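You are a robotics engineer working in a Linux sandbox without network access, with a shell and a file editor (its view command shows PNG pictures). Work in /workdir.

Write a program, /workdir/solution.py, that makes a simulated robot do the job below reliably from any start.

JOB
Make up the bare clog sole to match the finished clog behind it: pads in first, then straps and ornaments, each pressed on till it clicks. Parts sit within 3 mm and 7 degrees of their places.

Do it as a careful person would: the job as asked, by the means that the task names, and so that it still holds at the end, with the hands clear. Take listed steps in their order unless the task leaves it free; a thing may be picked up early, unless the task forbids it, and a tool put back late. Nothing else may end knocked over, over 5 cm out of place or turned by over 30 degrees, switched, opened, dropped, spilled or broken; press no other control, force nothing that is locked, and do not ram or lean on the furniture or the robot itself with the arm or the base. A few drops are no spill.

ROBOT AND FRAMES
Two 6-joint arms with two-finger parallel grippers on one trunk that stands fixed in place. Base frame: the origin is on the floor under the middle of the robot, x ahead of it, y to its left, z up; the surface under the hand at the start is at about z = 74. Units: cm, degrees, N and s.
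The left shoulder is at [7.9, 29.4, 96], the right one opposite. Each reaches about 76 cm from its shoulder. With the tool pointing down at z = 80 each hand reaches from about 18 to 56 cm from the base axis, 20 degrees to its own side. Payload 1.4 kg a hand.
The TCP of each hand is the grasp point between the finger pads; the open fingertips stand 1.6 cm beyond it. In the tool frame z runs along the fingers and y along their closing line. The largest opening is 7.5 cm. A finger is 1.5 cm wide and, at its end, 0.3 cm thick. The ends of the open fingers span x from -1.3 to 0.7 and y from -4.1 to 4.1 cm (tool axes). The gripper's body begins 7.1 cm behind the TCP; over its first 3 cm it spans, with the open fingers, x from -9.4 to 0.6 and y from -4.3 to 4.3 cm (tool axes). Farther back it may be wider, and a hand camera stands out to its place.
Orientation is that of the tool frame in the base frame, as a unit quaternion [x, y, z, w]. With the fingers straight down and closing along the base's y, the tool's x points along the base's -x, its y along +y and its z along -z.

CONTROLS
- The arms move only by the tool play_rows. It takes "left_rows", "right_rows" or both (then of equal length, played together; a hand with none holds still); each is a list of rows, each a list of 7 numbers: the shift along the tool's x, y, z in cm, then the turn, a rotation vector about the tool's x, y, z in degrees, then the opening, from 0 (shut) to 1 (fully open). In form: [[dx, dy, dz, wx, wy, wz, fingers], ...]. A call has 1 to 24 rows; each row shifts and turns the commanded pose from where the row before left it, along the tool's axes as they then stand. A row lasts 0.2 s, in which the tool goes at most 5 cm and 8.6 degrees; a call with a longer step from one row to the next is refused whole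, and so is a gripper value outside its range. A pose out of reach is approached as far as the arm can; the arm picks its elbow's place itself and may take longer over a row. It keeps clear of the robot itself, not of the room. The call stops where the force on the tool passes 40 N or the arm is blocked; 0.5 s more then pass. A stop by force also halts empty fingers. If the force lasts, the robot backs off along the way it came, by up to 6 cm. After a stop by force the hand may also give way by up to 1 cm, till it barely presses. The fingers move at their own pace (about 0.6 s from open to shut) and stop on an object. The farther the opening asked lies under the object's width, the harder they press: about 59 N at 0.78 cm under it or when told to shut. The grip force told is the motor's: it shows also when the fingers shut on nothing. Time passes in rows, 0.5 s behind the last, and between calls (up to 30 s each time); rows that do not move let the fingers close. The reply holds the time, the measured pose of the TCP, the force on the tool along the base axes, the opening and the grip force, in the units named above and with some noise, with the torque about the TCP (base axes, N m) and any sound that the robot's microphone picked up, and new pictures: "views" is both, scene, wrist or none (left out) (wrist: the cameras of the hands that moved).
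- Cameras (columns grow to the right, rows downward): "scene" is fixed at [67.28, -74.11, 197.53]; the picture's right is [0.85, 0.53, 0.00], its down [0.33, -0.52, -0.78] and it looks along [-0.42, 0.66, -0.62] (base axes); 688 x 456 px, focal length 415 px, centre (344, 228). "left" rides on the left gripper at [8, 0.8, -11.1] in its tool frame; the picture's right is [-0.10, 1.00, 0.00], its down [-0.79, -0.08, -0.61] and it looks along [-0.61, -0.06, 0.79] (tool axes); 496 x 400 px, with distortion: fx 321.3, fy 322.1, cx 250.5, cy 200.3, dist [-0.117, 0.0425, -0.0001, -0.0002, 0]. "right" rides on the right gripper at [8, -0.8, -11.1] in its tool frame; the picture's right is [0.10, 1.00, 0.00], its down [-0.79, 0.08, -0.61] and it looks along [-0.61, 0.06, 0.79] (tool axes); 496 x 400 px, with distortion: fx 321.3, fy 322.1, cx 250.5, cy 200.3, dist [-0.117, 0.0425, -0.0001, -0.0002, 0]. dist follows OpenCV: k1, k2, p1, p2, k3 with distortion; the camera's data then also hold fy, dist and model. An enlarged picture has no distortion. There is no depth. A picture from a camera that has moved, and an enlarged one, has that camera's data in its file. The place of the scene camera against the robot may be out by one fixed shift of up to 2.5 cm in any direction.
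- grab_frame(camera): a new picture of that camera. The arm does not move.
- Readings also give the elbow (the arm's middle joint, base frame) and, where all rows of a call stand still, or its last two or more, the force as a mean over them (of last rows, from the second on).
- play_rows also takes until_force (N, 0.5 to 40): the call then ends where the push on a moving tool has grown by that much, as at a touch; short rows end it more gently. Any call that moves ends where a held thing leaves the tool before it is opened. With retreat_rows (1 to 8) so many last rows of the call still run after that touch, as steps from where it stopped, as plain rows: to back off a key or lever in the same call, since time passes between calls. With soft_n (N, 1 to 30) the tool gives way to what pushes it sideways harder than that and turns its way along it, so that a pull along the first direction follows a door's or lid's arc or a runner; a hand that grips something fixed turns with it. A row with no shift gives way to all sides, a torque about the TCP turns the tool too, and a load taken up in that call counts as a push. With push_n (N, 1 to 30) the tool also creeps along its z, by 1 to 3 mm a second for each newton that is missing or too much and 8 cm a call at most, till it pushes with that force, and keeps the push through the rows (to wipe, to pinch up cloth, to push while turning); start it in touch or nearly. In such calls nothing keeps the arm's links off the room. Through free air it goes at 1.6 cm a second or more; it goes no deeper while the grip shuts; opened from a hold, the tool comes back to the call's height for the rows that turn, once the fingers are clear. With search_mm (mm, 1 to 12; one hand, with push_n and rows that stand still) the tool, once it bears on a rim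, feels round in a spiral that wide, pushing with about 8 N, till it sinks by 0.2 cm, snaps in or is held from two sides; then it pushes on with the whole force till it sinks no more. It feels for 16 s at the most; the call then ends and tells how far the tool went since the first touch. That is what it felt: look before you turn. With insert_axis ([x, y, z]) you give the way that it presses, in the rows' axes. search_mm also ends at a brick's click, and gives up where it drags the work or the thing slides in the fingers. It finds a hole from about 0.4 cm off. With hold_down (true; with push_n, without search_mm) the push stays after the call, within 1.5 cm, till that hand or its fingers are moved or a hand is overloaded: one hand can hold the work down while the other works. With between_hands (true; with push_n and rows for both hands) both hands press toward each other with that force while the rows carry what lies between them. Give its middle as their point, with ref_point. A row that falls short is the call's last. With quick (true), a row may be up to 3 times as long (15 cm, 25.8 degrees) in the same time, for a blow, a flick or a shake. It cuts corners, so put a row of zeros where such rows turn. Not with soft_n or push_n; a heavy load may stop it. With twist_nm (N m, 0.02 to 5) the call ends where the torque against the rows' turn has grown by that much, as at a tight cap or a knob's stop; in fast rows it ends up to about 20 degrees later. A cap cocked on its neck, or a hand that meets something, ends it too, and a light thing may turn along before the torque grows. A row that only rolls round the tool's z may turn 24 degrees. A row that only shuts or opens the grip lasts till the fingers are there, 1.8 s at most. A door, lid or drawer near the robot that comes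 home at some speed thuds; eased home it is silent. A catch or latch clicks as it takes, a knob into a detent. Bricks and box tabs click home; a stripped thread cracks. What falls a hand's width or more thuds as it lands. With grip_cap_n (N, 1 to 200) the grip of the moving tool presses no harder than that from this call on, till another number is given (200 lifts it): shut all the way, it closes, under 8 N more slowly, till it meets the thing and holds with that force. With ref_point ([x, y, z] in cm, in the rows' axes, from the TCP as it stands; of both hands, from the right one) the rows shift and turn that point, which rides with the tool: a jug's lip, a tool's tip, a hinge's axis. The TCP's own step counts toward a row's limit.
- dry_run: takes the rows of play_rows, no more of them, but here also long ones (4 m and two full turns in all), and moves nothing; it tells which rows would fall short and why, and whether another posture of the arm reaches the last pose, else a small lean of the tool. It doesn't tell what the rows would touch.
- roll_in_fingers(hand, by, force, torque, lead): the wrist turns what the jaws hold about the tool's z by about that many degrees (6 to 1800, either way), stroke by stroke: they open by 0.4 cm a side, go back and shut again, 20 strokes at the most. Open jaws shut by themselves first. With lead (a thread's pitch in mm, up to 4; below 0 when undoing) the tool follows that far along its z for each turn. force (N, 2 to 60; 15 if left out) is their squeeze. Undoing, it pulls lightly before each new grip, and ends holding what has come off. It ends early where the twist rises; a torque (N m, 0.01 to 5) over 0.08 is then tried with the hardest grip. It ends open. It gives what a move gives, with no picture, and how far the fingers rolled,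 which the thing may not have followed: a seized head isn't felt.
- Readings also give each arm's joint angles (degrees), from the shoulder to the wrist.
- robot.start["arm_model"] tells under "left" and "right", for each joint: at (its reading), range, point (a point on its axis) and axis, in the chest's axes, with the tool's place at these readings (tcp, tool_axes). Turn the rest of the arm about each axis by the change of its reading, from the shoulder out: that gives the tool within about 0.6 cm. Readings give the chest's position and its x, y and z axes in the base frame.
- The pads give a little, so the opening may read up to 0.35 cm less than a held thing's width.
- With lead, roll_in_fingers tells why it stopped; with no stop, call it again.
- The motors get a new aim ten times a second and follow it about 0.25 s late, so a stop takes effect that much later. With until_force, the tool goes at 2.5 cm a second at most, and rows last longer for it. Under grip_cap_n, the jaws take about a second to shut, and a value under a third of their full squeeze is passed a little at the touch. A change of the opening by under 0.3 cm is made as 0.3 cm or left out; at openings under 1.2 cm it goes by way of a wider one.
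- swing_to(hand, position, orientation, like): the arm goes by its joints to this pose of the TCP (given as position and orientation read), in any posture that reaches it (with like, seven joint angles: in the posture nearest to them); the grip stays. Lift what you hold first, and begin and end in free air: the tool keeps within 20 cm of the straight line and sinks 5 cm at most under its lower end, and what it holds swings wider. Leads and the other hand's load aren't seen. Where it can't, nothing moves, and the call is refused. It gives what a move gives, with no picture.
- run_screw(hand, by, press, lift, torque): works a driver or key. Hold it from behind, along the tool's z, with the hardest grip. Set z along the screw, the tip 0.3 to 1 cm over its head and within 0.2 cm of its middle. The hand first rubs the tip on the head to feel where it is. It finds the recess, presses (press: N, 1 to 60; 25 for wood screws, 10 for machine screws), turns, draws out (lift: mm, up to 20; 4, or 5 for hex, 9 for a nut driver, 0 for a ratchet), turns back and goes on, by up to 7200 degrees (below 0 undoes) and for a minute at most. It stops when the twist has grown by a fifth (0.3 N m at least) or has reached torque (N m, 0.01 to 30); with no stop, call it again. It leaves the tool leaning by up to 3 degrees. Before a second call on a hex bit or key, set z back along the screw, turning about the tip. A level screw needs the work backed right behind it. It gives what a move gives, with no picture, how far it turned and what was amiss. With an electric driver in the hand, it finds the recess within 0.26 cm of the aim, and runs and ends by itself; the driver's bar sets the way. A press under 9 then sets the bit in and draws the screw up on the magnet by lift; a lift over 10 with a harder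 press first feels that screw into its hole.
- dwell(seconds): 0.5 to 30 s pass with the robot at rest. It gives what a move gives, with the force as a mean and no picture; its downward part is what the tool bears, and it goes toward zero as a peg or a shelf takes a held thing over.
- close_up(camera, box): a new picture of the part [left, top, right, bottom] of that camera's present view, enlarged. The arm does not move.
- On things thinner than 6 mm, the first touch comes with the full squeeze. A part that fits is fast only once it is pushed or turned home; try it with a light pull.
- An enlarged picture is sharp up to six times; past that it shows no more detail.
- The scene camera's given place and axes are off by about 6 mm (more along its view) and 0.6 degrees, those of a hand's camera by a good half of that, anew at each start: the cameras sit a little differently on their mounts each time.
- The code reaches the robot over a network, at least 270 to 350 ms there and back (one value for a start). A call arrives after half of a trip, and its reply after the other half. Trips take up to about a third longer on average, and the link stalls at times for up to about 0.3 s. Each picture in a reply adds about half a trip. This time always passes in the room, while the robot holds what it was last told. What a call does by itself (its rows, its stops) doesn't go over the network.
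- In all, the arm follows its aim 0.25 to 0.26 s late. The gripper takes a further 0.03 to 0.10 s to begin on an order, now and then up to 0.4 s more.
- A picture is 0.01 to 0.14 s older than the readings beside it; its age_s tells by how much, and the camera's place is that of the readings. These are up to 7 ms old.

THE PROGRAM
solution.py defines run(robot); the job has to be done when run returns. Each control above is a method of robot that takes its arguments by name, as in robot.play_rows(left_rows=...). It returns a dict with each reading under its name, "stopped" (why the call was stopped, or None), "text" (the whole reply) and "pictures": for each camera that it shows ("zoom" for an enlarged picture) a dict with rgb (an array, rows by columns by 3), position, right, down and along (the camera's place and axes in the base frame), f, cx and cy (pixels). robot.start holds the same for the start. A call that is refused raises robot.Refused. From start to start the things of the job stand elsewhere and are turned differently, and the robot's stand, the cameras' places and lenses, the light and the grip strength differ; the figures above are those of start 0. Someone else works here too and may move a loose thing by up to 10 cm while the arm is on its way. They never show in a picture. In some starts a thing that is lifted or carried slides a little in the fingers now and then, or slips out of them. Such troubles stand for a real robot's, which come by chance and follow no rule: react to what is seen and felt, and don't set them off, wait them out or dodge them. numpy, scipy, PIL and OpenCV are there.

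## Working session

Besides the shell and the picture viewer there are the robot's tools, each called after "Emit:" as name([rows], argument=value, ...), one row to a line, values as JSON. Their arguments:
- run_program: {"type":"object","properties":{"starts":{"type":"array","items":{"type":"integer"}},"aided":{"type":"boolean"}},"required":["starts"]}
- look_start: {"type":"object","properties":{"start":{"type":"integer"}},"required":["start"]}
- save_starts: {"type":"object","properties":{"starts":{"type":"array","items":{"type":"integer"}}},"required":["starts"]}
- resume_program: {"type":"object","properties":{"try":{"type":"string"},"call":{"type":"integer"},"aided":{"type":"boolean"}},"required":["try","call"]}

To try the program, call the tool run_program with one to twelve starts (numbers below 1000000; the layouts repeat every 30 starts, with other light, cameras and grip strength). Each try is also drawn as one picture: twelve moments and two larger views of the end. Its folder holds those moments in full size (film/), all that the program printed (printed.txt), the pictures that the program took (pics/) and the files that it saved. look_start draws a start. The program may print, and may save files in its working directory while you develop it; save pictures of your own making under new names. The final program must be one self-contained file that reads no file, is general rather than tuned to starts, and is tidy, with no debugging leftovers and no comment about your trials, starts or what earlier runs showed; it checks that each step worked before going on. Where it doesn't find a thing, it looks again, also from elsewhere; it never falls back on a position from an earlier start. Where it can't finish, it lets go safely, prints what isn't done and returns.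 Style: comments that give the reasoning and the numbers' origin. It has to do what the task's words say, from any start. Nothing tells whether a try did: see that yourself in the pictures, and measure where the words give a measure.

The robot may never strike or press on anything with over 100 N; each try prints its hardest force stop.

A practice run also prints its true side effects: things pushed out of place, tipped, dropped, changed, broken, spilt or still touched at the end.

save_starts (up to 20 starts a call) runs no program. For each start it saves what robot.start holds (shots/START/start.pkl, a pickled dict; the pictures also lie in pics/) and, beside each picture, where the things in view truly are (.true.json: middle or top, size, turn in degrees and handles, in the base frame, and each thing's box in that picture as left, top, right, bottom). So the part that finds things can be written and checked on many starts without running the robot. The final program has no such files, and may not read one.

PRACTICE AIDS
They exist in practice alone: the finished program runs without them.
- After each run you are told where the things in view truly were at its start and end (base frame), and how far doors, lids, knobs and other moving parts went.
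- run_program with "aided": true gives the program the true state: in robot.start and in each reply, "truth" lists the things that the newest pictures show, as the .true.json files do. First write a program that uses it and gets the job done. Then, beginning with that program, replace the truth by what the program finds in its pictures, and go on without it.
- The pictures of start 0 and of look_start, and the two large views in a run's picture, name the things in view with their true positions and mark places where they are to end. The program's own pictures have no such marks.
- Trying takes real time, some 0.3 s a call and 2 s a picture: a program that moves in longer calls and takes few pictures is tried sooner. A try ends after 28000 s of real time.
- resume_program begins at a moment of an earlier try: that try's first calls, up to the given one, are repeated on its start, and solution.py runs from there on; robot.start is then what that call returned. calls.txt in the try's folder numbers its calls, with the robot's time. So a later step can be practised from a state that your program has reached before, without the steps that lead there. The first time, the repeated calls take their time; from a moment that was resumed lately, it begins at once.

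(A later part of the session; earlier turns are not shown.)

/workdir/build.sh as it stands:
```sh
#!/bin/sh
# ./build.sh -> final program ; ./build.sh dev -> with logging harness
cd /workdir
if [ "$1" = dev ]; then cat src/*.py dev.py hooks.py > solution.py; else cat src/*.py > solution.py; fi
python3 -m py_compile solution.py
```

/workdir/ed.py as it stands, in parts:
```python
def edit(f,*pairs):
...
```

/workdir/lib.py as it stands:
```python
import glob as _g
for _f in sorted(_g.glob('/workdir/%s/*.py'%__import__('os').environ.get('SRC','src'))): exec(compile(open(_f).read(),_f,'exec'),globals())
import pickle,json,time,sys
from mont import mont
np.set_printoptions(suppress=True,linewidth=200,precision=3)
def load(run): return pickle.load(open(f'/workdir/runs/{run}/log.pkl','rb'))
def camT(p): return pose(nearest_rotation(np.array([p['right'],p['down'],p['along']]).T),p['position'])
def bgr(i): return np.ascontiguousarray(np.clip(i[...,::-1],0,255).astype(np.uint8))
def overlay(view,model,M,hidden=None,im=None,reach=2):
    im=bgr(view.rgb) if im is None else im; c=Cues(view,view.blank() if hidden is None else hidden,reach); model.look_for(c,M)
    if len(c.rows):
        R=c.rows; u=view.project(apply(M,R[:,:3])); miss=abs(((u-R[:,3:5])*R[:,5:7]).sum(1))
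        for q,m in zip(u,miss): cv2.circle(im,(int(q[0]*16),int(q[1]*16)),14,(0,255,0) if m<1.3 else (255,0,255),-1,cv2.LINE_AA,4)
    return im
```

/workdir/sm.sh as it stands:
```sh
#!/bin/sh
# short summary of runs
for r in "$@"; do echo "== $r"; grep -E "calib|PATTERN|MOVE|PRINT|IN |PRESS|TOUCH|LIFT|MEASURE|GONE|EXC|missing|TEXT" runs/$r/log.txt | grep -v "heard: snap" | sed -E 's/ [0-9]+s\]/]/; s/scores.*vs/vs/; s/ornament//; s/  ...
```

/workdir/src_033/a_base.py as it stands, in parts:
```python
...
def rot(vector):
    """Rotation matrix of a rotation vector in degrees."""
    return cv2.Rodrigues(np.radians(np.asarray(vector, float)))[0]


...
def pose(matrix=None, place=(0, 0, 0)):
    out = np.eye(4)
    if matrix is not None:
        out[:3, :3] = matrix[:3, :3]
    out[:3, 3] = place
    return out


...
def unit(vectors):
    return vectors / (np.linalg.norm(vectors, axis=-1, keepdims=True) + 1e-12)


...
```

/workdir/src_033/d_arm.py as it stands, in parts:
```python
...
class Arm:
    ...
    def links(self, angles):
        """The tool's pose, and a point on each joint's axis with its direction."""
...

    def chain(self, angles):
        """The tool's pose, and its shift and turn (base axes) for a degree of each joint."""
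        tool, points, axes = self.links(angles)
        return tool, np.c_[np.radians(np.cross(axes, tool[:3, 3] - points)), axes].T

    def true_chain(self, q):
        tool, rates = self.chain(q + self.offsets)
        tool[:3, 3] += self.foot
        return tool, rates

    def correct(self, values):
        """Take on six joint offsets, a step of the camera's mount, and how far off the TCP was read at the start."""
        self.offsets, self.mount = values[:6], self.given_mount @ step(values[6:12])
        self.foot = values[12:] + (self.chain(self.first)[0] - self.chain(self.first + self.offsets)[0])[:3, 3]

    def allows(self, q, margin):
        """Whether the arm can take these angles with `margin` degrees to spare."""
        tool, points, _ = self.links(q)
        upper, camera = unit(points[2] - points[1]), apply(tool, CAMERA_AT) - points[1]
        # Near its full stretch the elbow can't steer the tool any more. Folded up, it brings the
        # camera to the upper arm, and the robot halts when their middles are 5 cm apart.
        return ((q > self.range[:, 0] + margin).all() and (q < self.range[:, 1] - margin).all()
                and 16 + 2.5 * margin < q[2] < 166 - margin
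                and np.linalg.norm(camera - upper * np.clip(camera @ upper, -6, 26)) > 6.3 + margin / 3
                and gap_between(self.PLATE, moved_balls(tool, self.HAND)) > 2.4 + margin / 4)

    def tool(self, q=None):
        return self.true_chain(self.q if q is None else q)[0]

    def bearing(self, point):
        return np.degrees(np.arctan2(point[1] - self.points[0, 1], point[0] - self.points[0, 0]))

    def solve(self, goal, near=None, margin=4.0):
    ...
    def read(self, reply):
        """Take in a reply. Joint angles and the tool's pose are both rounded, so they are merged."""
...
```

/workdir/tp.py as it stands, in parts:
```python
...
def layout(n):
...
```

```bash
cd /workdir && grep -n "links(\|\.chain(\|true_chain\|\[2\] >\|angles\[2\]\|q\[2\]" src/*.py | cut -c1-170; cat tp.py
```

```text
src/d_arm.py:105:            if apply(to_camera, place[:3, 3])[2] > 6:
src/d_arm.py:141:        self.given_mount = self.mount = inv(self.chain(self.q)[0]) @ told_camera(start["pictures"][side])
src/d_arm.py:143:    def links(self, angles):
src/d_arm.py:155:        tool, points, axes = self.links(angles)
src/d_arm.py:158:    def true_chain(self, q):
src/d_arm.py:159:        tool, rates = self.chain(q + self.offsets)
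src/d_arm.py:166:        self.foot = values[12:] + (self.chain(self.first)[0] - self.chain(self.first + self.offsets)[0])[:3, 3]
src/d_arm.py:170:        tool, points, _ = self.links(q)
src/d_arm.py:175:                and 16 + 2.5 * margin < q[2] < 166 - margin
src/d_arm.py:180:        return self.true_chain(self.q if q is None else q)[0]
src/d_arm.py:192:            tool, rates = self.true_chain(q)
src/d_arm.py:205:        tool, rates = self.chain(q)
src/d_arm.py:228:                    row = unstep(inv(self.chain(last)[0]) @ self.chain(aim)[0])
src/d_arm.py:298:        tool, rates = self.true_chain(self.q)
src/d_arm.py:356:        tool, rates = self.true_chain(self.q)
src/f_plan.py:155:        elbow = min(angles[2] for angles in around + [q])      # near 0 the arm is stretched, and clumsy
src/g_survey.py:39:            ways = [way for way in ways if way is not None and way[2] > min(q[2], 30)] + [q - (0, 2.5, 0, 0, 0, 0)]
"""offline planner test on the 30 true layouts"""
from lib import *
class Rb: pass
def layout(n):
    s=pickle.load(open(f'shots/{n}/start.pkl','rb')); r=Rb(); r.start=s
    arms=[Arm(r,'left'),Arm(r,'right')]; b=Bench(); T={}
    for f in sorted(_g.glob(f'shots/{n}/pics/*.true.json')):
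        d=json.load(open(f)); d=d if isinstance(d,list) else d.get('things',d.get('truth'))
        for t in d: T[(t['name'],tuple(t['centre']))]=t
    T=list(T.values()); get=lambda nm:[t for t in T if t['name']==nm]
    t=(get('bare clog sole')+[dict(centre=[45,15],yaw=-90)])[0]; b.sole.put(shift(*t['centre'][:2],77.4)@turn(z=t['yaw']))
    t=(get('finished clog')+get('pattern riser')+[dict(centre=[57.8+5*np.ceil((t['centre'][0]+18.5-57.8)/5)+5*(n in(9,11,29,22,15,18,24,13,19,25)),.5+5*round((t['centre'][1]-.5)/5)],yaw=-90)])[0]; c=shift(*t['centre'][:2],81.4)@turn(z=t['yaw']); half=np.array(RISER)/2
    b.pattern=[Block(c,(-half[0],-half[1],-7.4),(half[0],half[1],0)),Block(c,(-0.5,-4.5,0),(10.2,4.5,6.4))]; b.ceiling=83.6
    brass=get('brass ornament')
    for p in b.parts:
        L=[brass.pop()] if p.name.startswith('brass') and brass else get(p.name.replace(' pad',' clog pad').replace(' strap',' clog strap')) if not p.name.startswith('brass') else []
        if not L: continue
        t=L[0]
        p.pose=shift(*t['centre'][:2],74)@turn(z=t['yaw'])
        if t['tilt']>45: p.pose=p.pose@shift(x=-(p.height+.55)/2)@LYING
    br=b.ornaments[:2]
    for i,st in enumerate(b.straps):
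        o=b.ornaments[2] if i==1 else br.pop(); o.strap,o.seat=st,st.seat@shift(z=st.height)
    cells=np.moveaxis(np.indices(b.mat.shape),0,-1)+WORK_AREA[0]+.5
    b.mat=(cells[...,0]>b.sole.pose[0,3]-22)&(cells[...,0]<76)&(cells[...,1]>b.sole.pose[1,3]-30)&(cells[...,1]<b.sole.pose[1,3]+32)
    b.mat_outline=cv2.convexHull(cells[b.mat].astype(np.float32))
    return arms,b
import glob as _g
if __name__=='__main__':
  for n in map(int,sys.argv[1:] or range(30)):
    arms,b=layout(n); P=Planner(arms,b); out=[]; t0=time.time()
    for p in b.parts:
        if p.pose is None: out.append('?'); continue
        s=p.name[:2]+':'
        for _ in range(4):
            try: m=P.next_move(p)
            except Setback as e: s+='FAIL'; break
            m.home=m.kind=='seat'; to=b.sole.pose@m.to if m.home else m.to; q=m.arm.solve(to@m.grasp.tool)
            s+='%s%.0f'%(('drag%s'%m.to[:2,3].round() if m.kind=='drag' else '')+m.arm.side[0].upper(),180-lean(p.pose@m.grasp.tool))+('(%.0f)'%q[2] if m.home else '>')
            if m.home: break
            p.pose=m.to if not 3<lean(m.to)<20 else m.to@inv(P.NEARLY_UP)
        p.seated=True; b.sole.put(b.sole.pose); out.append(s)
    print(n,'sole',b.sole.pose[:2,3].round(),round(heading(b.sole.pose)),' '.join(out),'%.0fs'%(time.time()-t0))
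```

```bash
cd /workdir && cat > e.py <<'EOF'
from ed import edit
edit('src/d_arm.py',
(('    def links(self, angles):','    def correct(self, values):'),
'''    def chain(self, angles):
        """The tool's pose, its shift and turn (base axes) for a degree of each joint, and a point on each axis."""
        matrix, place, points, axes = np.eye(3), np.zeros(3), [], []
        for point, axis, angle in zip(self.points, self.axes, angles - self.zero):
            points.append(matrix @ point + place)
            axes.append(matrix @ axis)
            matrix = matrix @ rot(axis * angle)
            place = points[-1] - matrix @ point
        tool = pose(matrix, place) @ self.flange
        return tool, np.c_[np.radians(np.cross(axes, tool[:3, 3] - points)), axes].T, points

    def shortfall(self, q, points):
        """How much less far the wrist truly is from the shoulder than the angles say, as a vector.

        The foot's offset is made up at the elbow, which works the less the straighter that is. The
        factor is fitted to sightings of the sole with the elbow between 20 and 130 degrees.
        """
        outward = unit(points[3] - points[1])
        return 216 * (self.foot @ outward / max(q[2], 15)) ** 2 * outward

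    def bend(self, q):
        """The elbow's angle, less what the shortfall takes from its hold on the reach. At 0 the arm is stretched."""
        return q[2] - 510 * np.linalg.norm(self.shortfall(q, self.chain(q)[2])) / max(q[2], 15)

    def true_chain(self, q):
        tool, rates, points = self.chain(q + self.offsets)
        short = self.shortfall(q, points)
        tool[:3, 3] += self.foot - short
        rates[:3, 2] += 2 * short / max(q[2], 15)
        return tool, rates

'''),
("tool, points, _ = self.links(q)","tool, _, points = self.chain(q)"),
("16 + 2.5 * margin < q[2] < 166 - margin","self.bend(q) > 16 + 2.5 * margin and q[2] < 166 - margin"),
("        tool, rates = self.chain(q)\n","        tool, rates, _ = self.chain(q)\n"))
edit('src/f_plan.py',
("elbow = min(angles[2] for angles in around + [q])      # near 0 the arm is stretched, and clumsy","elbow = min(map(arm.bend, around + [q]))      # a stretched arm is clumsy"))
edit('src/g_survey.py',
("            ways = [way for way in ways if way is not None and way[2] > min(q[2], 30)] + [q - (0, 2.5, 0, 0, 0, 0)]\n",
"            ways = [way for way in ways if way is not None and arm.bend(way) > min(arm.bend(q), 30)]\n            ways.append(q - (0, 2.5, 0, 0, 0, 0))\n"))
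EOF
python3 e.py && cat ed.py && python3 - <<'EOF'
s=open('/workdir/tp.py').read()
s=s.replace("    arms,b=layout(n); P=Planner","    arms,b=layout(n)\n    for a in arms: a.correct(np.r_[0,0,0,float(__import__('os').environ.get('J5',0)),0,0,np.zeros(6),0.12*float(__import__('os').environ.get('J5',0)),0,0])\n    P=Planner")
open('/workdir/tp.py','w').write(s)
EOF
(J5=-5 python3 tp.py 21 19 25 7 13 22 4 > v/o1.txt & J5=5 python3 tp.py 21 19 25 7 13 22 4 > v/o2.txt; wait); cat v/o1.txt v/o2.txt
```

```text
def edit(f,*pairs):
    f='/workdir/'+f; s=open(f).read()
    for a,b in pairs:
        if isinstance(a,tuple):
            assert s.count(a[0])==1,(f,a,s.count(a[0])); i=s.index(a[0]); j=s.index(a[1],i+1) if a[1] else len(s); s=s[:i]+b+s[j:]
        else:
            assert s.count(a)==1,(f,a,s.count(a)); s=s.replace(a,b)
    open(f,'w').write(s)
21 sole [59. 18.] -107 lo:R23>L30(61) ro:drag[53. -7.]R52>L39(74) ye:L47>L30(59) re:L35(71) bl:L30(59) br:L35(69) br:L30(57) fl:L37(50) 29s
19 sole [54.  8.] -86 lo:drag[63. 15.]L47>L35(67) ro:R23>L0(53) ye:L35(54) re:L30(57) bl:L23(52) br:L30(71) br:L30(50) fl:L30(55) 22s
25 sole [54. 15.] -84 lo:L30(71) ro:drag[60. -6.]L43>L47>L0(60) ye:L30(61) re:L23>L46>L23(57) bl:L16(49) br:R8>L23(66) br:L23(47) ? 31s
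7 sole [58.  7.] -112 lo:R0>L35(57) ro:R30>L35(60) ye:L35(51) re:L35(56) bl:L46>L35(58) br:L35(56) br:R35(59) fl:R0>R39(49) 19s
13 sole [59.  8.] -94 lo:R23>L43(56) ro:R47>L30(54) ye:L23>L47(51) re:L57>L43(55) bl:L39(56) br:L39(58) br:R43(58) fl:L47(50) 13s
22 sole [48. 16.] -86 lo:L8(79) ro:R47>L0(81) ye:L23(79) re:L35>L8(61) bl:L46>L8(68) br:R0>L0(61) br:L0(51) fl:R23>L8(60) 28s
4 sole [56. 18.] -85 lo:L30(63) ro:R47>L16(55) ye:L30(50) re:L30(62) bl:L46>L23(54) br:L30(71) br:L30(55) fl:L30(53) 9s
21 sole [59. 18.] -107 lo:R8>L16(55) ro:L47>L23(66) ye:L35(91) re:L30(84) bl:L16(53) br:L23(68) br:L8(51) fl:L8(56) 12s
19 sole [54.  8.] -86 lo:drag[63. 15.]L39>L30(70) ro:R8>L0(59) ye:L30(57) re:L23(57) bl:L16(54) br:L23(70) br:R23(56) fl:L23(58) 21s
25 sole [54. 15.] -84 lo:L23(72) ro:L39>L0(69) ye:L23(61) re:L8>R46>L16(58) bl:L8(50) br:R0>L0(62) br:L23(61) ? 22s
7 sole [58.  7.] -112 lo:L23(57) ro:R16>L23(59) ye:L23(51) re:L23(55) bl:L46>L23(58) br:L23(55) br:R23(58) fl:R30(57) 9s
13 sole [59.  8.] -94 lo:R8>L30(57) ro:R35>L23(67) ye:L35(57) re:L47>L30(56) bl:L30(65) br:L30(65) br:R30(53) fl:L35(58) 13s
22 sole [48. 16.] -86 lo:L16(84) ro:L35>L0(95) ye:L16(79) re:L23(96) bl:L46>L0(70) br:L23(102) br:L0(54) fl:R0>L0(66) 16s
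4 sole [56. 18.] -85 lo:L16(51) ro:R30>L0(66) ye:L23(65) re:L16(60) bl:L46>L16(67) br:L16(65) br:L23(62) fl:L8(59) 8s
```

```bash
cd /workdir && ./build.sh dev && for r in 32 33 31; do ./sm.sh 033_start$r | grep -B2 -A2 PRINT | grep -v MEASURE | grep -v "made up"; done; grep -h "MEASURE.*ornament" runs/033_*/log.txt | sed -E 's/.*\[([^]]*)\] score ([0-9.]+).*/\2 \1/' | sort | head -6
```

```text
[151] MOVE round pad [47.24 -5.92] lean 1 left tilt 24 width 5.0 home
[156] PRINT The round pad: it was not where it had been seen.
[162] MOVE round pad [41.41 -9.38] lean 1 left tilt 17 width 4.2 home
[203] IN round pad True steps 9
--
[244] MOVE yellow strap [53.42 31.96] lean 90 left tilt 0 width 0.4 carry to [40. 24.] lean 90
[281] MOVE yellow strap [39.95 24.01] lean 90 right tilt 46 width 0.4 carry to [36. -4.] lean 6
[298] PRINT The yellow strap: it is out of reach.
[318] MOVE yellow strap [ 44.03 -12. ] lean 90 right tilt 46 width 0.4 carry to [36. -4.] lean 6
[350] MOVE yellow strap [35.98 -3.87] lean 0 left tilt 16 width 2.0 home
--
[394] MOVE red strap [44.18 41.14] lean 90 left tilt 1 width 0.4 carry to [32. 24.] lean 90
[429] MOVE red strap [31.7 24.14] lean 90 right tilt 46 width 0.4 carry to [40. -0.] lean 6
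[446] PRINT The red strap: the way down is no longer free.
[466] MOVE red strap [ 40.23 -11.87] lean 0 right tilt 0 width 2.0 carry to [40. -8.] lean 0
[497] MOVE red strap [40.11 -8.11] lean 0 left tilt 16 width 2.0 home
--
[143] MOVE round pad [57.27 -6.93] lean 1 right tilt 22 width 4.2 carry to [36. -8.] lean 0
[147] PRINT The round pad: the way down is no longer free.
[150] MOVE round pad [56.84 -7.2 ] lean 0 right tilt 23 width 5.0 carry to [40. 4.] lean 0
[191] MOVE round pad [40.07 3.94] lean 0 left tilt 0 width 4.2 home
--
[141] MOVE round pad [37.2 7.39] lean 1 left tilt 1 width 4.2 home
[147] PRINT The round pad: it was not where it had been seen.
[150] MOVE round pad [36.23 13.63] lean 0 left tilt 0 width 5.0 home
[192] IN round pad True steps 9
--
[487] MOVE brass [36.27 0.24] lean 0 left tilt 0 width 1.7 home
[533] LIFT off ok
[533] PRINT The brass : it has slid in the fingers, so its height there isn't known.
[554] MOVE brass [36.02 19.8 ] lean 0 left tilt 0 width 1.7 home
[591] IN brass True steps 10
--
0.84  0.01  0.01  0.05 -0.58  0.36 -0.05
0.91 -0.   -0.    0.06  0.11  0.91 -0.12
0.93  0.01 -0.    0.05  0.43  0.25  0.67
0.93  0.01 -0.01  0.06 -0.08  0.29  0.39
0.93 -0.01 -0.03  0.05 -1.79  1.05  1.84
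0.93 -0.01 -0.04  0.06 -2.79  1.17  1.96
```

Emit:
run_program(starts=[51,43,73,103,67,97,81,111,49,55], aided=true)

```text
start 51: the program ran to its end; ended at 1160 s after 802 calls; force stops 0; side effects: none; picture: runs/034_start51/film.png
truly, at the start (base frame, cm): bare clog sole middle [59.3, 18.1, 75.7], turned -107.0 degrees; round clog pad middle [64.6, -2.9, 74.4], turned -121.0 degrees; long clog pad middle [52.6, -9.5, 74.4], turned -90.0 degrees; yellow clog strap middle [68.0, 36.1, 76.2], turned -79.0 degrees; brass ornament middle [47.7, 8.1, 74.4], turned -52.0 degrees; red clog strap middle [63.1, 43.9, 76.8], turned -87.0 degrees; flower ornament middle [39.4, -4.6, 74.4], turned -92.0 degrees; blue clog strap middle [50.3, 40.7, 77.4], turned -100.0 degrees; brass ornament middle [47.0, -10.5, 74.4], turned -68.0 degrees; red tape gun middle [55.7, 59.2, 76.9], turned 5.0 degrees; knob rose middle [54.3, -37.0, 74.4], turned -90.0 degrees; small brown carton right bottom flap middle [44.1, 79.5, 74.4], turned to -0.0 degrees (shut 90.0, open 0.0); keyhole shield middle [53.8, -43.0, 74.4], turned -90.0 degrees; small brown carton back bottom flap middle [43.7, 83.0, 75.1], turned to 0.0 degrees (shut 90.0, open 0.0)
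truly, at the end (base frame, cm): bare clog sole middle [59.3, 18.1, 75.7], turned -107.0 degrees; round clog pad middle [61.6, 25.8, 77.2], turned -106.0 degrees; long clog pad middle [58.1, 13.0, 77.2], turned -107.0 degrees; yellow clog strap middle [57.1, 9.8, 78.6], turned -107.0 degrees; brass ornament middle [58.9, 17.2, 83.1], turned -40.0 degrees; red clog strap middle [58.0, 13.5, 79.2], turned -107.0 degrees; flower ornament middle [58.0, 13.5, 81.9], turned 73.0 degrees; blue clog strap middle [58.9, 17.2, 79.8], turned -107.0 degrees; brass ornament middle [57.1, 9.8, 80.8], turned -41.0 degrees; keyhole shield middle [53.8, -43.0, 74.4], turned -90.0 degrees; knob rose middle [54.3, -37.0, 74.4], turned -90.0 degrees; latch follower middle [54.3, -49.2, 75.1], turned -90.0 degrees; latch bolt middle [60.4, -44.3, 74.9], turned -90.0 degrees; red tape gun middle [55.7, 59.2, 76.9], turned 5.0 degrees
truly, parts that move: small brown carton right bottom flap turns from 90 (shut) to 0 (open) degrees: -0 at the start, -0 to -0 on the way, -0 at the end; small brown carton back bottom flap turns from 90 (shut) to 0 (open) degrees: 0 at the start, 0 to 0 on the way, 0 at the end; small brown carton back top flap turns from 90 (shut) to 0 (open) degrees: 0 at the start, 0 to 0 on the way, 0 at the end; small brown carton back wall turns from 90 (shut) to 0 (open) degrees: 178 at the start, 178 to 178 on the way, 178 at the end
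[802] The clog is made up.
[802] cpu 38

start 43: the program ran to its end; ended at 1369 s after 973 calls; force stops 0; side effects: none; picture: runs/034_start43/film.png
truly, at the start (base frame, cm): bare clog sole middle [59.3, 7.9, 75.7], turned -94.0 degrees; round clog pad middle [65.2, -9.7, 74.4], turned -74.0 degrees; long clog pad middle [50.9, -17.4, 74.4], turned -85.0 degrees; yellow clog strap middle [57.4, 27.1, 76.2], turned -114.0 degrees; red clog strap middle [72.0, 26.2, 76.8], turned -79.0 degrees; flower ornament middle [42.6, -13.5, 74.4], turned -58.0 degrees; blue clog strap middle [47.3, 31.8, 77.4], turned -105.0 degrees; brass ornament middle [43.6, -8.6, 74.4], turned -120.0 degrees; red tape gun middle [55.7, 49.2, 76.9], turned 5.0 degrees; small brown carton right bottom flap middle [44.1, 69.5, 74.4], turned to -0.0 degrees (shut 90.0, open 0.0); small brown carton back bottom flap middle [43.7, 73.0, 75.1], turned to 0.0 degrees (shut 90.0, open 0.0); small brown carton right wall middle [52.3, 69.5, 74.4], turned to 2.0 degrees (shut 90.0, open 0.0); small brown carton back wall middle [52.3, 73.0, 75.1], turned to 178.0 degrees (shut 90.0, open 0.0)
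truly, at the end (base frame, cm): bare clog sole middle [59.4, 7.7, 75.7], turned -94.0 degrees; round clog pad middle [59.7, 15.7, 77.2], turned 86.0 degrees; long clog pad middle [59.4, 2.5, 77.3], turned -94.0 degrees; yellow clog strap middle [59.1, -0.9, 78.6], turned -94.0 degrees; brass ornament middle [59.1, -0.9, 80.8], turned 132.0 degrees; red clog strap middle [59.2, 2.9, 79.2], turned -94.0 degrees; flower ornament middle [59.2, 2.9, 81.9], turned -34.0 degrees; blue clog strap middle [59.2, 6.7, 79.8], turned -94.0 degrees; brass ornament middle [59.2, 6.7, 83.1], turned -78.0 degrees; red tape gun middle [55.7, 49.2, 76.9], turned 5.0 degrees; latch follower middle [54.3, -59.2, 75.1], turned -90.0 degrees; small brown carton back bottom flap middle [43.7, 73.0, 75.1], turned to 0.0 degrees (shut 90.0, open 0.0); latch bolt middle [60.4, -54.3, 74.9], turned -90.0 degrees
truly, parts that move: small brown carton right bottom flap turns from 90 (shut) to 0 (open) degrees: -0 at the start, -0 to -0 on the way, -0 at the end; small brown carton back bottom flap turns from 90 (shut) to 0 (open) degrees: 0 at the start, 0 to 0 on the way, 0 at the end; small brown carton right wall turns from 90 (shut) to 0 (open) degrees: 2 at the start, 2 to 2 on the way, 2 at the end; small brown carton back wall turns from 90 (shut) to 0 (open) degrees: 178 at the start, 178 to 178 on the way, 178 at the end; small brown carton back top flap turns from 90 (shut) to 0 (open) degrees: 0 at the start, 0 to 0 on the way, 0 at the end; small brown carton right top flap turns from 90 (shut) to 0 (open) degrees: -0 at the start, -0 to -0 on the way, -0 at the end
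[736] The brass ornament: it didn't go into its hole.
[973] The clog is made up.
[973] cpu 44

start 73: the program ran to its end; ended at 1256 s after 822 calls; force stops 0; side effects: none; picture: runs/034_start73/film.png
truly, at the start (base frame, cm): bare clog sole middle [59.3, 7.9, 75.7], turned -94.0 degrees; round clog pad middle [65.2, -9.7, 74.4], turned -74.0 degrees; long clog pad middle [50.9, -17.4, 74.4], turned -85.0 degrees; yellow clog strap middle [57.4, 27.1, 76.2], turned -114.0 degrees; brass ornament middle [45.6, -3.2, 74.4], turned 110.0 degrees; red clog strap middle [72.0, 26.2, 76.8], turned -79.0 degrees; flower ornament middle [42.6, -13.5, 74.4], turned -58.0 degrees; blue clog strap middle [47.3, 31.8, 77.4], turned -105.0 degrees; brass ornament middle [43.6, -8.6, 74.4], turned -120.0 degrees; red tape gun middle [55.7, 49.2, 76.9], turned 5.0 degrees; small brown carton right bottom flap middle [44.1, 69.5, 74.4], turned to -0.0 degrees (shut 90.0, open 0.0); knob rose middle [54.3, -47.0, 74.4], turned -90.0 degrees; small brown carton back bottom flap middle [43.7, 73.0, 75.1], turned to 0.0 degrees (shut 90.0, open 0.0)
truly, at the end (base frame, cm): bare clog sole middle [59.2, 7.8, 75.7], turned -93.0 degrees; round clog pad middle [59.6, 15.8, 77.2], turned 86.0 degrees; long clog pad middle [59.1, 2.6, 77.2], turned -95.0 degrees; yellow clog strap middle [59.0, -0.8, 78.6], turned -93.0 degrees; brass ornament middle [59.0, -0.8, 80.8], turned 147.0 degrees; red clog strap middle [59.1, 3.0, 79.2], turned -93.0 degrees; flower ornament middle [59.1, 3.0, 81.9], turned -33.0 degrees; blue clog strap middle [59.0, 6.8, 79.8], turned -92.0 degrees; brass ornament middle [59.0, 6.8, 83.1], turned -76.0 degrees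; knob rose middle [54.3, -47.0, 74.4], turned -90.0 degrees; red tape gun middle [55.7, 49.2, 76.9], turned 5.0 degrees; latch follower middle [54.3, -59.2, 75.1], turned -90.0 degrees; small brown carton back bottom flap middle [43.7, 73.0, 75.1], turned to 0.0 degrees (shut 90.0, open 0.0)
truly, parts that move: small brown carton right bottom flap turns from 90 (shut) to 0 (open) degrees: -0 at the start, -0 to -0 on the way, -0 at the end; small brown carton back bottom flap turns from 90 (shut) to 0 (open) degrees: 0 at the start, 0 to 0 on the way, 0 at the end; small brown carton right wall turns from 90 (shut) to 0 (open) degrees: 2 at the start, 2 to 2 on the way, 2 at the end; small brown carton back wall turns from 90 (shut) to 0 (open) degrees: 178 at the start, 178 to 178 on the way, 178 at the end; small brown carton back top flap turns from 90 (shut) to 0 (open) degrees: 0 at the start, 0 to 0 on the way, 0 at the end; small brown carton right top flap turns from 90 (shut) to 0 (open) degrees: -0 at the start, -0 to -0 on the way, -0 at the end
[67] The long pad: it was not where it had been seen.
[614] The brass ornament: it didn't go into its hole.
[822] The clog is made up.
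[822] cpu 47

start 103: the program ran to its end; ended at 1087 s after 692 calls; force stops 0; side effects: none; picture: runs/034_start103/film.png
truly, at the start (base frame, cm): bare clog sole middle [59.3, 7.9, 75.7], turned -94.0 degrees; round clog pad middle [65.2, -9.7, 74.4], turned -74.0 degrees; long clog pad middle [50.9, -17.4, 74.4], turned -85.0 degrees; yellow clog strap middle [57.4, 27.1, 76.2], turned -114.0 degrees; brass ornament middle [45.6, -3.2, 74.4], turned 110.0 degrees; red clog strap middle [72.0, 26.2, 76.8], turned -79.0 degrees; flower ornament middle [42.6, -13.5, 74.4], turned -58.0 degrees; blue clog strap middle [47.3, 31.8, 77.4], turned -105.0 degrees; brass ornament middle [43.6, -8.6, 74.4], turned -120.0 degrees
truly, at the end (base frame, cm): bare clog sole middle [59.2, 8.0, 75.7], turned -95.0 degrees; round clog pad middle [59.8, 15.9, 77.2], turned 85.0 degrees; long clog pad middle [59.0, 2.8, 77.2], turned -95.0 degrees; yellow clog strap middle [58.7, -0.6, 78.6], turned -94.0 degrees; brass ornament middle [58.7, -0.6, 80.8], turned 71.0 degrees; red clog strap middle [58.9, 3.2, 79.2], turned -95.0 degrees; flower ornament middle [58.9, 3.2, 81.9], turned -36.0 degrees; blue clog strap middle [59.0, 7.1, 79.8], turned -95.0 degrees; brass ornament middle [59.0, 7.1, 83.1], turned -83.0 degrees; keyhole shield middle [53.8, -53.0, 74.4], turned -90.0 degrees; red tape gun middle [55.7, 49.2, 76.9], turned 5.0 degrees; latch follower middle [54.3, -59.2, 75.1], turned -90.0 degrees; small brown carton back bottom flap middle [43.7, 73.0, 75.1], turned to 0.0 degrees (shut 90.0, open 0.0); latch bolt middle [60.4, -54.3, 74.9], turned -90.0 degrees
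truly, parts that move: small brown carton back bottom flap turns from 90 (shut) to 0 (open) degrees: 0 at the start, 0 to 0 on the way, 0 at the end; small brown carton right wall turns from 90 (shut) to 0 (open) degrees: 2 at the start, 2 to 2 on the way, 2 at the end; small brown carton right bottom flap turns from 90 (shut) to 0 (open) degrees: -0 at the start, -0 to -0 on the way, -0 at the end; small brown carton back wall turns from 90 (shut) to 0 (open) degrees: 178 at the start, 178 to 178 on the way, 178 at the end; small brown carton back top flap turns from 90 (shut) to 0 (open) degrees: 0 at the start, 0 to 0 on the way, 0 at the end; small brown carton right top flap turns from 90 (shut) to 0 (open) degrees: -0 at the start, -0 to -0 on the way, -0 at the end
[692] The clog is made up.
[692] cpu 38

start 67: the program ran to its end; ended at 1154 s after 786 calls; force stops 0; side effects: none; picture: runs/034_start67/film.png
truly, at the start (base frame, cm): bare clog sole middle [57.9, 6.9, 75.7], turned -112.0 degrees; round clog pad middle [59.1, -18.4, 74.4], turned -152.0 degrees; long clog pad middle [41.0, -4.9, 74.4], turned -115.0 degrees; yellow clog strap middle [58.4, 24.7, 76.2], turned -91.0 degrees; brass ornament middle [45.5, 2.4, 74.4], turned -55.0 degrees; red clog strap middle [60.1, 35.1, 76.8], turned -63.0 degrees; flower ornament middle [40.2, -11.9, 74.4], turned 3.0 degrees; blue clog strap middle [47.1, 27.1, 75.0], turned 105.0 degrees; brass ornament middle [38.9, -16.8, 74.4], turned -71.0 degrees
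truly, at the end (base frame, cm): bare clog sole middle [57.6, 7.0, 75.7], turned -113.0 degrees; round clog pad middle [60.8, 14.4, 77.2], turned -113.0 degrees; long clog pad middle [55.8, 2.0, 77.2], turned -114.0 degrees; yellow clog strap middle [54.5, -1.0, 78.6], turned -113.0 degrees; brass ornament middle [57.1, 6.1, 83.1], turned -37.0 degrees; red clog strap middle [55.8, 2.5, 79.2], turned -113.0 degrees; flower ornament middle [55.8, 2.5, 81.9], turned -53.0 degrees; blue clog strap middle [57.1, 6.1, 79.8], turned 67.0 degrees; brass ornament middle [54.5, -1.0, 80.8], turned -66.0 degrees; knob rose middle [54.3, -47.0, 74.4], turned -90.0 degrees; red tape gun middle [55.7, 49.2, 76.9], turned 5.0 degrees; latch follower middle [54.3, -59.2, 75.1], turned -90.0 degrees; small brown carton back bottom flap middle [43.7, 73.0, 75.1], turned to 0.0 degrees (shut 90.0, open 0.0)
truly, parts that move: small brown carton back bottom flap turns from 90 (shut) to 0 (open) degrees: 0 at the start, 0 to 0 on the way, 0 at the end; small brown carton right bottom flap turns from 90 (shut) to 0 (open) degrees: -0 at the start, -0 to -0 on the way, -0 at the end; small brown carton right wall turns from 90 (shut) to 0 (open) degrees: 2 at the start, 2 to 2 on the way, 2 at the end; small brown carton back wall turns from 90 (shut) to 0 (open) degrees: 178 at the start, 178 to 178 on the way, 178 at the end; small brown carton back top flap turns from 90 (shut) to 0 (open) degrees: 0 at the start, 0 to 0 on the way, 0 at the end; small brown carton right top flap turns from 90 (shut) to 0 (open) degrees: -0 at the start, -0 to -0 on the way, -0 at the end; small brown carton front bottom flap turns from 90 (shut) to 0 (open) degrees: 0 at the start, 0 to 0 on the way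, 0 at the end
[786] The clog is made up.
[786] cpu 41

start 97: the program ran to its end; ended at 1181 s after 780 calls; force stops 0; side effects: none; picture: runs/034_start97/film.png
truly, at the start (base frame, cm): bare clog sole middle [57.9, 6.9, 75.7], turned -112.0 degrees; round clog pad middle [59.1, -18.4, 74.4], turned -152.0 degrees; long clog pad middle [41.0, -4.9, 74.4], turned -115.0 degrees; yellow clog strap middle [58.4, 24.7, 76.2], turned -91.0 degrees; brass ornament middle [45.5, 2.4, 74.4], turned -55.0 degrees; red clog strap middle [60.1, 35.1, 76.8], turned -63.0 degrees; flower ornament middle [40.2, -11.9, 74.4], turned 3.0 degrees; blue clog strap middle [47.1, 27.1, 75.0], turned 105.0 degrees; brass ornament middle [38.9, -16.8, 74.4], turned -71.0 degrees; red tape gun middle [55.7, 49.2, 76.9], turned 5.0 degrees; small brown carton right bottom flap middle [44.1, 69.5, 74.4], turned to -0.0 degrees (shut 90.0, open 0.0); small brown carton back bottom flap middle [43.7, 73.0, 75.1], turned to 0.0 degrees (shut 90.0, open 0.0); knob rose middle [54.3, -47.0, 74.4], turned -90.0 degrees; small brown carton back wall middle [52.3, 73.0, 75.1], turned to 178.0 degrees (shut 90.0, open 0.0); keyhole shield middle [53.8, -53.0, 74.4], turned -90.0 degrees
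truly, at the end (base frame, cm): bare clog sole middle [57.6, 6.7, 75.7], turned -111.0 degrees; round clog pad middle [60.3, 14.2, 77.2], turned -113.0 degrees; long clog pad middle [55.7, 1.8, 77.3], turned -111.0 degrees; yellow clog strap middle [54.6, -1.4, 78.6], turned -112.0 degrees; brass ornament middle [57.1, 5.8, 83.1], turned -21.0 degrees; red clog strap middle [55.9, 2.2, 79.2], turned -111.0 degrees; flower ornament middle [55.9, 2.2, 81.9], turned -52.0 degrees; blue clog strap middle [57.1, 5.8, 79.8], turned 68.0 degrees; brass ornament middle [54.6, -1.4, 80.8], turned -50.0 degrees; knob rose middle [54.3, -47.0, 74.4], turned -90.0 degrees; red tape gun middle [55.7, 49.2, 76.9], turned 5.0 degrees; latch follower middle [54.3, -59.2, 75.1], turned -90.0 degrees; latch bolt middle [60.4, -54.3, 74.9], turned -90.0 degrees; small brown carton back bottom flap middle [43.7, 73.0, 75.1], turned to 0.0 degrees (shut 90.0, open 0.0)
truly, parts that move: small brown carton right bottom flap turns from 90 (shut) to 0 (open) degrees: -0 at the start, -0 to -0 on the way, -0 at the end; small brown carton back bottom flap turns from 90 (shut) to 0 (open) degrees: 0 at the start, 0 to 0 on the way, 0 at the end; small brown carton back wall turns from 90 (shut) to 0 (open) degrees: 178 at the start, 178 to 178 on the way, 178 at the end; small brown carton right wall turns from 90 (shut) to 0 (open) degrees: 2 at the start, 2 to 2 on the way, 2 at the end; small brown carton right top flap turns from 90 (shut) to 0 (open) degrees: -0 at the start, -0 to -0 on the way, -0 at the end; small brown carton back top flap turns from 90 (shut) to 0 (open) degrees: 0 at the start, 0 to 0 on the way, 0 at the end
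[70] The long pad: it was not where it had been seen.
[780] The clog is made up.
[780] cpu 42

start 81: the program ran to its end; ended at 1164 s after 799 calls; force stops 0; side effects: none; picture: runs/034_start81/film.png
truly, at the start (base frame, cm): bare clog sole middle [59.3, 18.1, 75.7], turned -107.0 degrees; round clog pad middle [64.6, -2.9, 74.4], turned -121.0 degrees; long clog pad middle [52.6, -9.5, 74.4], turned -90.0 degrees; yellow clog strap middle [68.0, 36.1, 76.2], turned -79.0 degrees; brass ornament middle [47.7, 8.1, 74.4], turned -52.0 degrees; red clog strap middle [63.1, 43.9, 76.8], turned -87.0 degrees; flower ornament middle [39.4, -4.6, 74.4], turned -92.0 degrees; blue clog strap middle [50.3, 40.7, 77.4], turned -100.0 degrees; brass ornament middle [47.0, -10.5, 74.4], turned -68.0 degrees; latch follower middle [54.3, -49.2, 75.1], turned -90.0 degrees; keyhole shield middle [53.8, -43.0, 74.4], turned -90.0 degrees; knob rose middle [54.3, -37.0, 74.4], turned -90.0 degrees; latch bolt middle [60.4, -44.3, 74.9], turned -90.0 degrees; red tape gun middle [55.7, 59.2, 76.9], turned 5.0 degrees; small brown carton right bottom flap middle [44.1, 79.5, 74.4], turned to -0.0 degrees (shut 90.0, open 0.0); small brown carton back bottom flap middle [43.7, 83.0, 75.1], turned to 0.0 degrees (shut 90.0, open 0.0)
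truly, at the end (base frame, cm): bare clog sole middle [59.3, 18.0, 75.7], turned -107.0 degrees; round clog pad middle [61.5, 25.8, 77.2], turned -106.0 degrees; long clog pad middle [58.1, 12.9, 77.2], turned -107.0 degrees; yellow clog strap middle [57.1, 9.7, 78.6], turned -106.0 degrees; brass ornament middle [58.9, 17.1, 83.1], turned -40.0 degrees; red clog strap middle [58.0, 13.4, 79.2], turned -106.0 degrees; flower ornament middle [58.0, 13.4, 81.9], turned 74.0 degrees; blue clog strap middle [58.9, 17.1, 79.8], turned -107.0 degrees; brass ornament middle [57.1, 9.7, 80.8], turned -62.0 degrees; keyhole shield middle [53.8, -43.0, 74.4], turned -90.0 degrees; knob rose middle [54.3, -37.0, 74.4], turned -90.0 degrees; latch follower middle [54.3, -49.2, 75.1], turned -90.0 degrees; latch bolt middle [60.4, -44.3, 74.9], turned -90.0 degrees; red tape gun middle [55.7, 59.2, 76.9], turned 5.0 degrees
truly, parts that move: small brown carton right bottom flap turns from 90 (shut) to 0 (open) degrees: -0 at the start, -0 to -0 on the way, -0 at the end; small brown carton back bottom flap turns from 90 (shut) to 0 (open) degrees: 0 at the start, 0 to 0 on the way, 0 at the end; small brown carton back top flap turns from 90 (shut) to 0 (open) degrees: 0 at the start, 0 to 0 on the way, 0 at the end; small brown carton back wall turns from 90 (shut) to 0 (open) degrees: 178 at the start, 178 to 178 on the way, 178 at the end
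[605] The brass ornament: it didn't click.
[799] The clog is made up.
[799] cpu 39

start 111: the program ran to its end; ended at 1288 s after 844 calls; force stops 1, the hardest at 40 N; side effects: none; picture: runs/034_start111/film.png
truly, at the start (base frame, cm): bare clog sole middle [59.3, 18.1, 75.7], turned -107.0 degrees; round clog pad middle [64.6, -2.9, 74.4], turned -121.0 degrees; long clog pad middle [52.6, -9.5, 74.4], turned -90.0 degrees; yellow clog strap middle [68.0, 36.1, 76.2], turned -79.0 degrees; brass ornament middle [47.7, 8.1, 74.4], turned -52.0 degrees; red clog strap middle [63.1, 43.9, 76.8], turned -87.0 degrees; flower ornament middle [39.4, -4.6, 74.4], turned -92.0 degrees; blue clog strap middle [50.3, 40.7, 77.4], turned -100.0 degrees; brass ornament middle [47.0, -10.5, 74.4], turned -68.0 degrees; red tape gun middle [55.7, 59.2, 76.9], turned 5.0 degrees; knob rose middle [54.3, -37.0, 74.4], turned -90.0 degrees; small brown carton right bottom flap middle [44.1, 79.5, 74.4], turned to -0.0 degrees (shut 90.0, open 0.0); small brown carton back bottom flap middle [43.7, 83.0, 75.1], turned to 0.0 degrees (shut 90.0, open 0.0)
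truly, at the end (base frame, cm): bare clog sole middle [59.3, 18.1, 75.7], turned -106.0 degrees; round clog pad middle [61.6, 25.8, 77.2], turned -106.0 degrees; long clog pad middle [57.9, 13.1, 77.2], turned -107.0 degrees; yellow clog strap middle [57.1, 9.8, 78.6], turned -107.0 degrees; brass ornament middle [57.1, 9.8, 80.8], turned -16.0 degrees; red clog strap middle [58.0, 13.5, 79.2], turned -107.0 degrees; flower ornament middle [58.0, 13.5, 81.9], turned 73.0 degrees; blue clog strap middle [58.9, 17.2, 79.8], turned -107.0 degrees; brass ornament middle [58.9, 17.2, 83.1], turned -14.0 degrees; knob rose middle [54.3, -37.0, 74.4], turned -90.0 degrees; latch follower middle [54.3, -49.2, 75.1], turned -90.0 degrees; latch bolt middle [60.4, -44.3, 74.9], turned -90.0 degrees; red tape gun middle [55.7, 59.2, 76.9], turned 5.0 degrees
truly, parts that move: small brown carton right bottom flap turns from 90 (shut) to 0 (open) degrees: -0 at the start, -0 to -0 on the way, -0 at the end; small brown carton back bottom flap turns from 90 (shut) to 0 (open) degrees: 0 at the start, 0 to 0 on the way, 0 at the end; small brown carton back top flap turns from 90 (shut) to 0 (open) degrees: 0 at the start, 0 to 0 on the way, 0 at the end; small brown carton back wall turns from 90 (shut) to 0 (open) degrees: 178 at the start, 178 to 178 on the way, 178 at the end
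[241] The round pad: the fingers didn't shut on it as they should.
[765] The brass ornament: the fingers didn't come to rest beside it.
[844] The clog is made up.
[844] cpu 42

start 49: the program ran to its end; ended at 1027 s after 679 calls; force stops 0; side effects: none; picture: runs/034_start49/film.png
truly, at the start (base frame, cm): bare clog sole middle [53.9, 8.4, 75.7], turned -86.0 degrees; round clog pad middle [51.4, -9.2, 74.4], turned -116.0 degrees; long clog pad middle [65.2, 3.1, 74.4], turned -80.0 degrees; yellow clog strap middle [61.7, 26.2, 76.2], turned -94.0 degrees; red clog strap middle [61.4, 39.3, 76.8], turned -81.0 degrees; flower ornament middle [41.6, -7.5, 74.4], turned -78.0 degrees; blue clog strap middle [42.9, 21.1, 77.4], turned -125.0 degrees; brass ornament middle [45.2, -12.1, 74.4], turned -122.0 degrees; red tape gun middle [55.7, 54.2, 76.9], turned 5.0 degrees; keyhole shield middle [53.8, -48.0, 74.4], turned -90.0 degrees; latch follower middle [54.3, -54.2, 75.1], turned -90.0 degrees; knob rose middle [54.3, -42.0, 74.4], turned -90.0 degrees; small brown carton right bottom flap middle [44.1, 74.5, 74.4], turned to -0.0 degrees (shut 90.0, open 0.0); small brown carton back bottom flap middle [43.7, 78.0, 75.1], turned to 0.0 degrees (shut 90.0, open 0.0); latch bolt middle [60.4, -49.3, 74.9], turned -90.0 degrees
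truly, at the end (base frame, cm): bare clog sole middle [53.9, 8.0, 75.7], turned -85.0 degrees; round clog pad middle [53.2, 15.8, 77.2], turned -85.0 degrees; long clog pad middle [54.5, 2.7, 77.2], turned 99.0 degrees; yellow clog strap middle [54.9, -0.6, 78.6], turned -85.0 degrees; brass ornament middle [53.9, 7.0, 83.1], turned -80.0 degrees; red clog strap middle [54.4, 3.2, 79.2], turned -85.0 degrees; flower ornament middle [54.4, 3.2, 81.9], turned -85.0 degrees; blue clog strap middle [53.9, 7.0, 79.8], turned -85.0 degrees; brass ornament middle [54.9, -0.6, 80.8], turned -115.0 degrees; knob rose middle [54.3, -42.0, 74.4], turned -90.0 degrees; latch follower middle [54.3, -54.2, 75.1], turned -90.0 degrees; red tape gun middle [55.7, 54.2, 76.9], turned 5.0 degrees; latch bolt middle [60.4, -49.3, 74.9], turned -90.0 degrees
truly, parts that move: small brown carton right bottom flap turns from 90 (shut) to 0 (open) degrees: -0 at the start, -0 to -0 on the way, -0 at the end; small brown carton back bottom flap turns from 90 (shut) to 0 (open) degrees: 0 at the start, 0 to 0 on the way, 0 at the end; small brown carton back top flap turns from 90 (shut) to 0 (open) degrees: 0 at the start, 0 to 0 on the way, 0 at the end; small brown carton back wall turns from 90 (shut) to 0 (open) degrees: 178 at the start, 178 to 178 on the way, 178 at the end
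[119] The long pad: the fingers didn't shut on it as they should.
[173] The long pad: it slipped out of the fingers.
[679] The clog is made up.
[679] cpu 44

start 55: the program ran to its end; ended at 1201 s after 794 calls; force stops 1, the hardest at 40 N; side effects: none; picture: runs/034_start55/film.png
truly, at the start (base frame, cm): bare clog sole middle [54.0, 14.7, 75.7], turned -84.0 degrees; round clog pad middle [65.7, 4.4, 74.4], turned -115.0 degrees; long clog pad middle [52.5, -3.9, 74.4], turned -103.0 degrees; yellow clog strap middle [57.1, 31.2, 76.2], turned -77.0 degrees; brass ornament middle [42.9, 15.0, 74.4], turned -93.0 degrees; red clog strap middle [58.7, 43.2, 75.0], turned -38.0 degrees; flower ornament middle [43.3, 3.5, 74.4], turned -112.0 degrees; blue clog strap middle [44.8, 32.7, 77.4], turned -118.0 degrees; brass ornament middle [50.2, -12.2, 74.4], turned -62.0 degrees; red tape gun middle [55.7, 59.2, 76.9], turned 5.0 degrees; knob rose middle [54.3, -37.0, 74.4], turned -90.0 degrees
truly, at the end (base frame, cm): bare clog sole middle [53.9, 14.7, 75.7], turned -84.0 degrees; round clog pad middle [52.9, 22.7, 77.2], turned -84.0 degrees; long clog pad middle [54.5, 9.5, 77.2], turned -84.0 degrees; yellow clog strap middle [55.1, 6.2, 78.6], turned -84.0 degrees; brass ornament middle [53.9, 13.7, 83.1], turned 72.0 degrees; red clog strap middle [54.5, 9.9, 79.2], turned 96.0 degrees; flower ornament middle [54.5, 9.9, 81.9], turned -144.0 degrees; blue clog strap middle [53.9, 13.7, 79.8], turned -84.0 degrees; brass ornament middle [55.1, 6.2, 80.8], turned 35.0 degrees; keyhole shield middle [53.8, -43.0, 74.4], turned -90.0 degrees; latch follower middle [54.3, -49.2, 75.1], turned -90.0 degrees; knob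 rose middle [54.3, -37.0, 74.4], turned -90.0 degrees; latch bolt middle [60.4, -44.3, 74.9], turned -90.0 degrees; red tape gun middle [55.7, 59.2, 76.9], turned 5.0 degrees
truly, parts that move: small brown carton back wall turns from 90 (shut) to 0 (open) degrees: 178 at the start, 178 to 178 on the way, 178 at the end; small brown carton back top flap turns from 90 (shut) to 0 (open) degrees: 0 at the start, 0 to 0 on the way, 0 at the end; small brown carton back bottom flap turns from 90 (shut) to 0 (open) degrees: 0 at the start, 0 to 0 on the way, 0 at the end; small brown carton right top flap turns from 90 (shut) to 0 (open) degrees: -0 at the start, -0 to -0 on the way, -0 at the end
[212] The round pad: the fingers didn't come to rest beside it.
[794] The clog is made up.
[794] cpu 46
```

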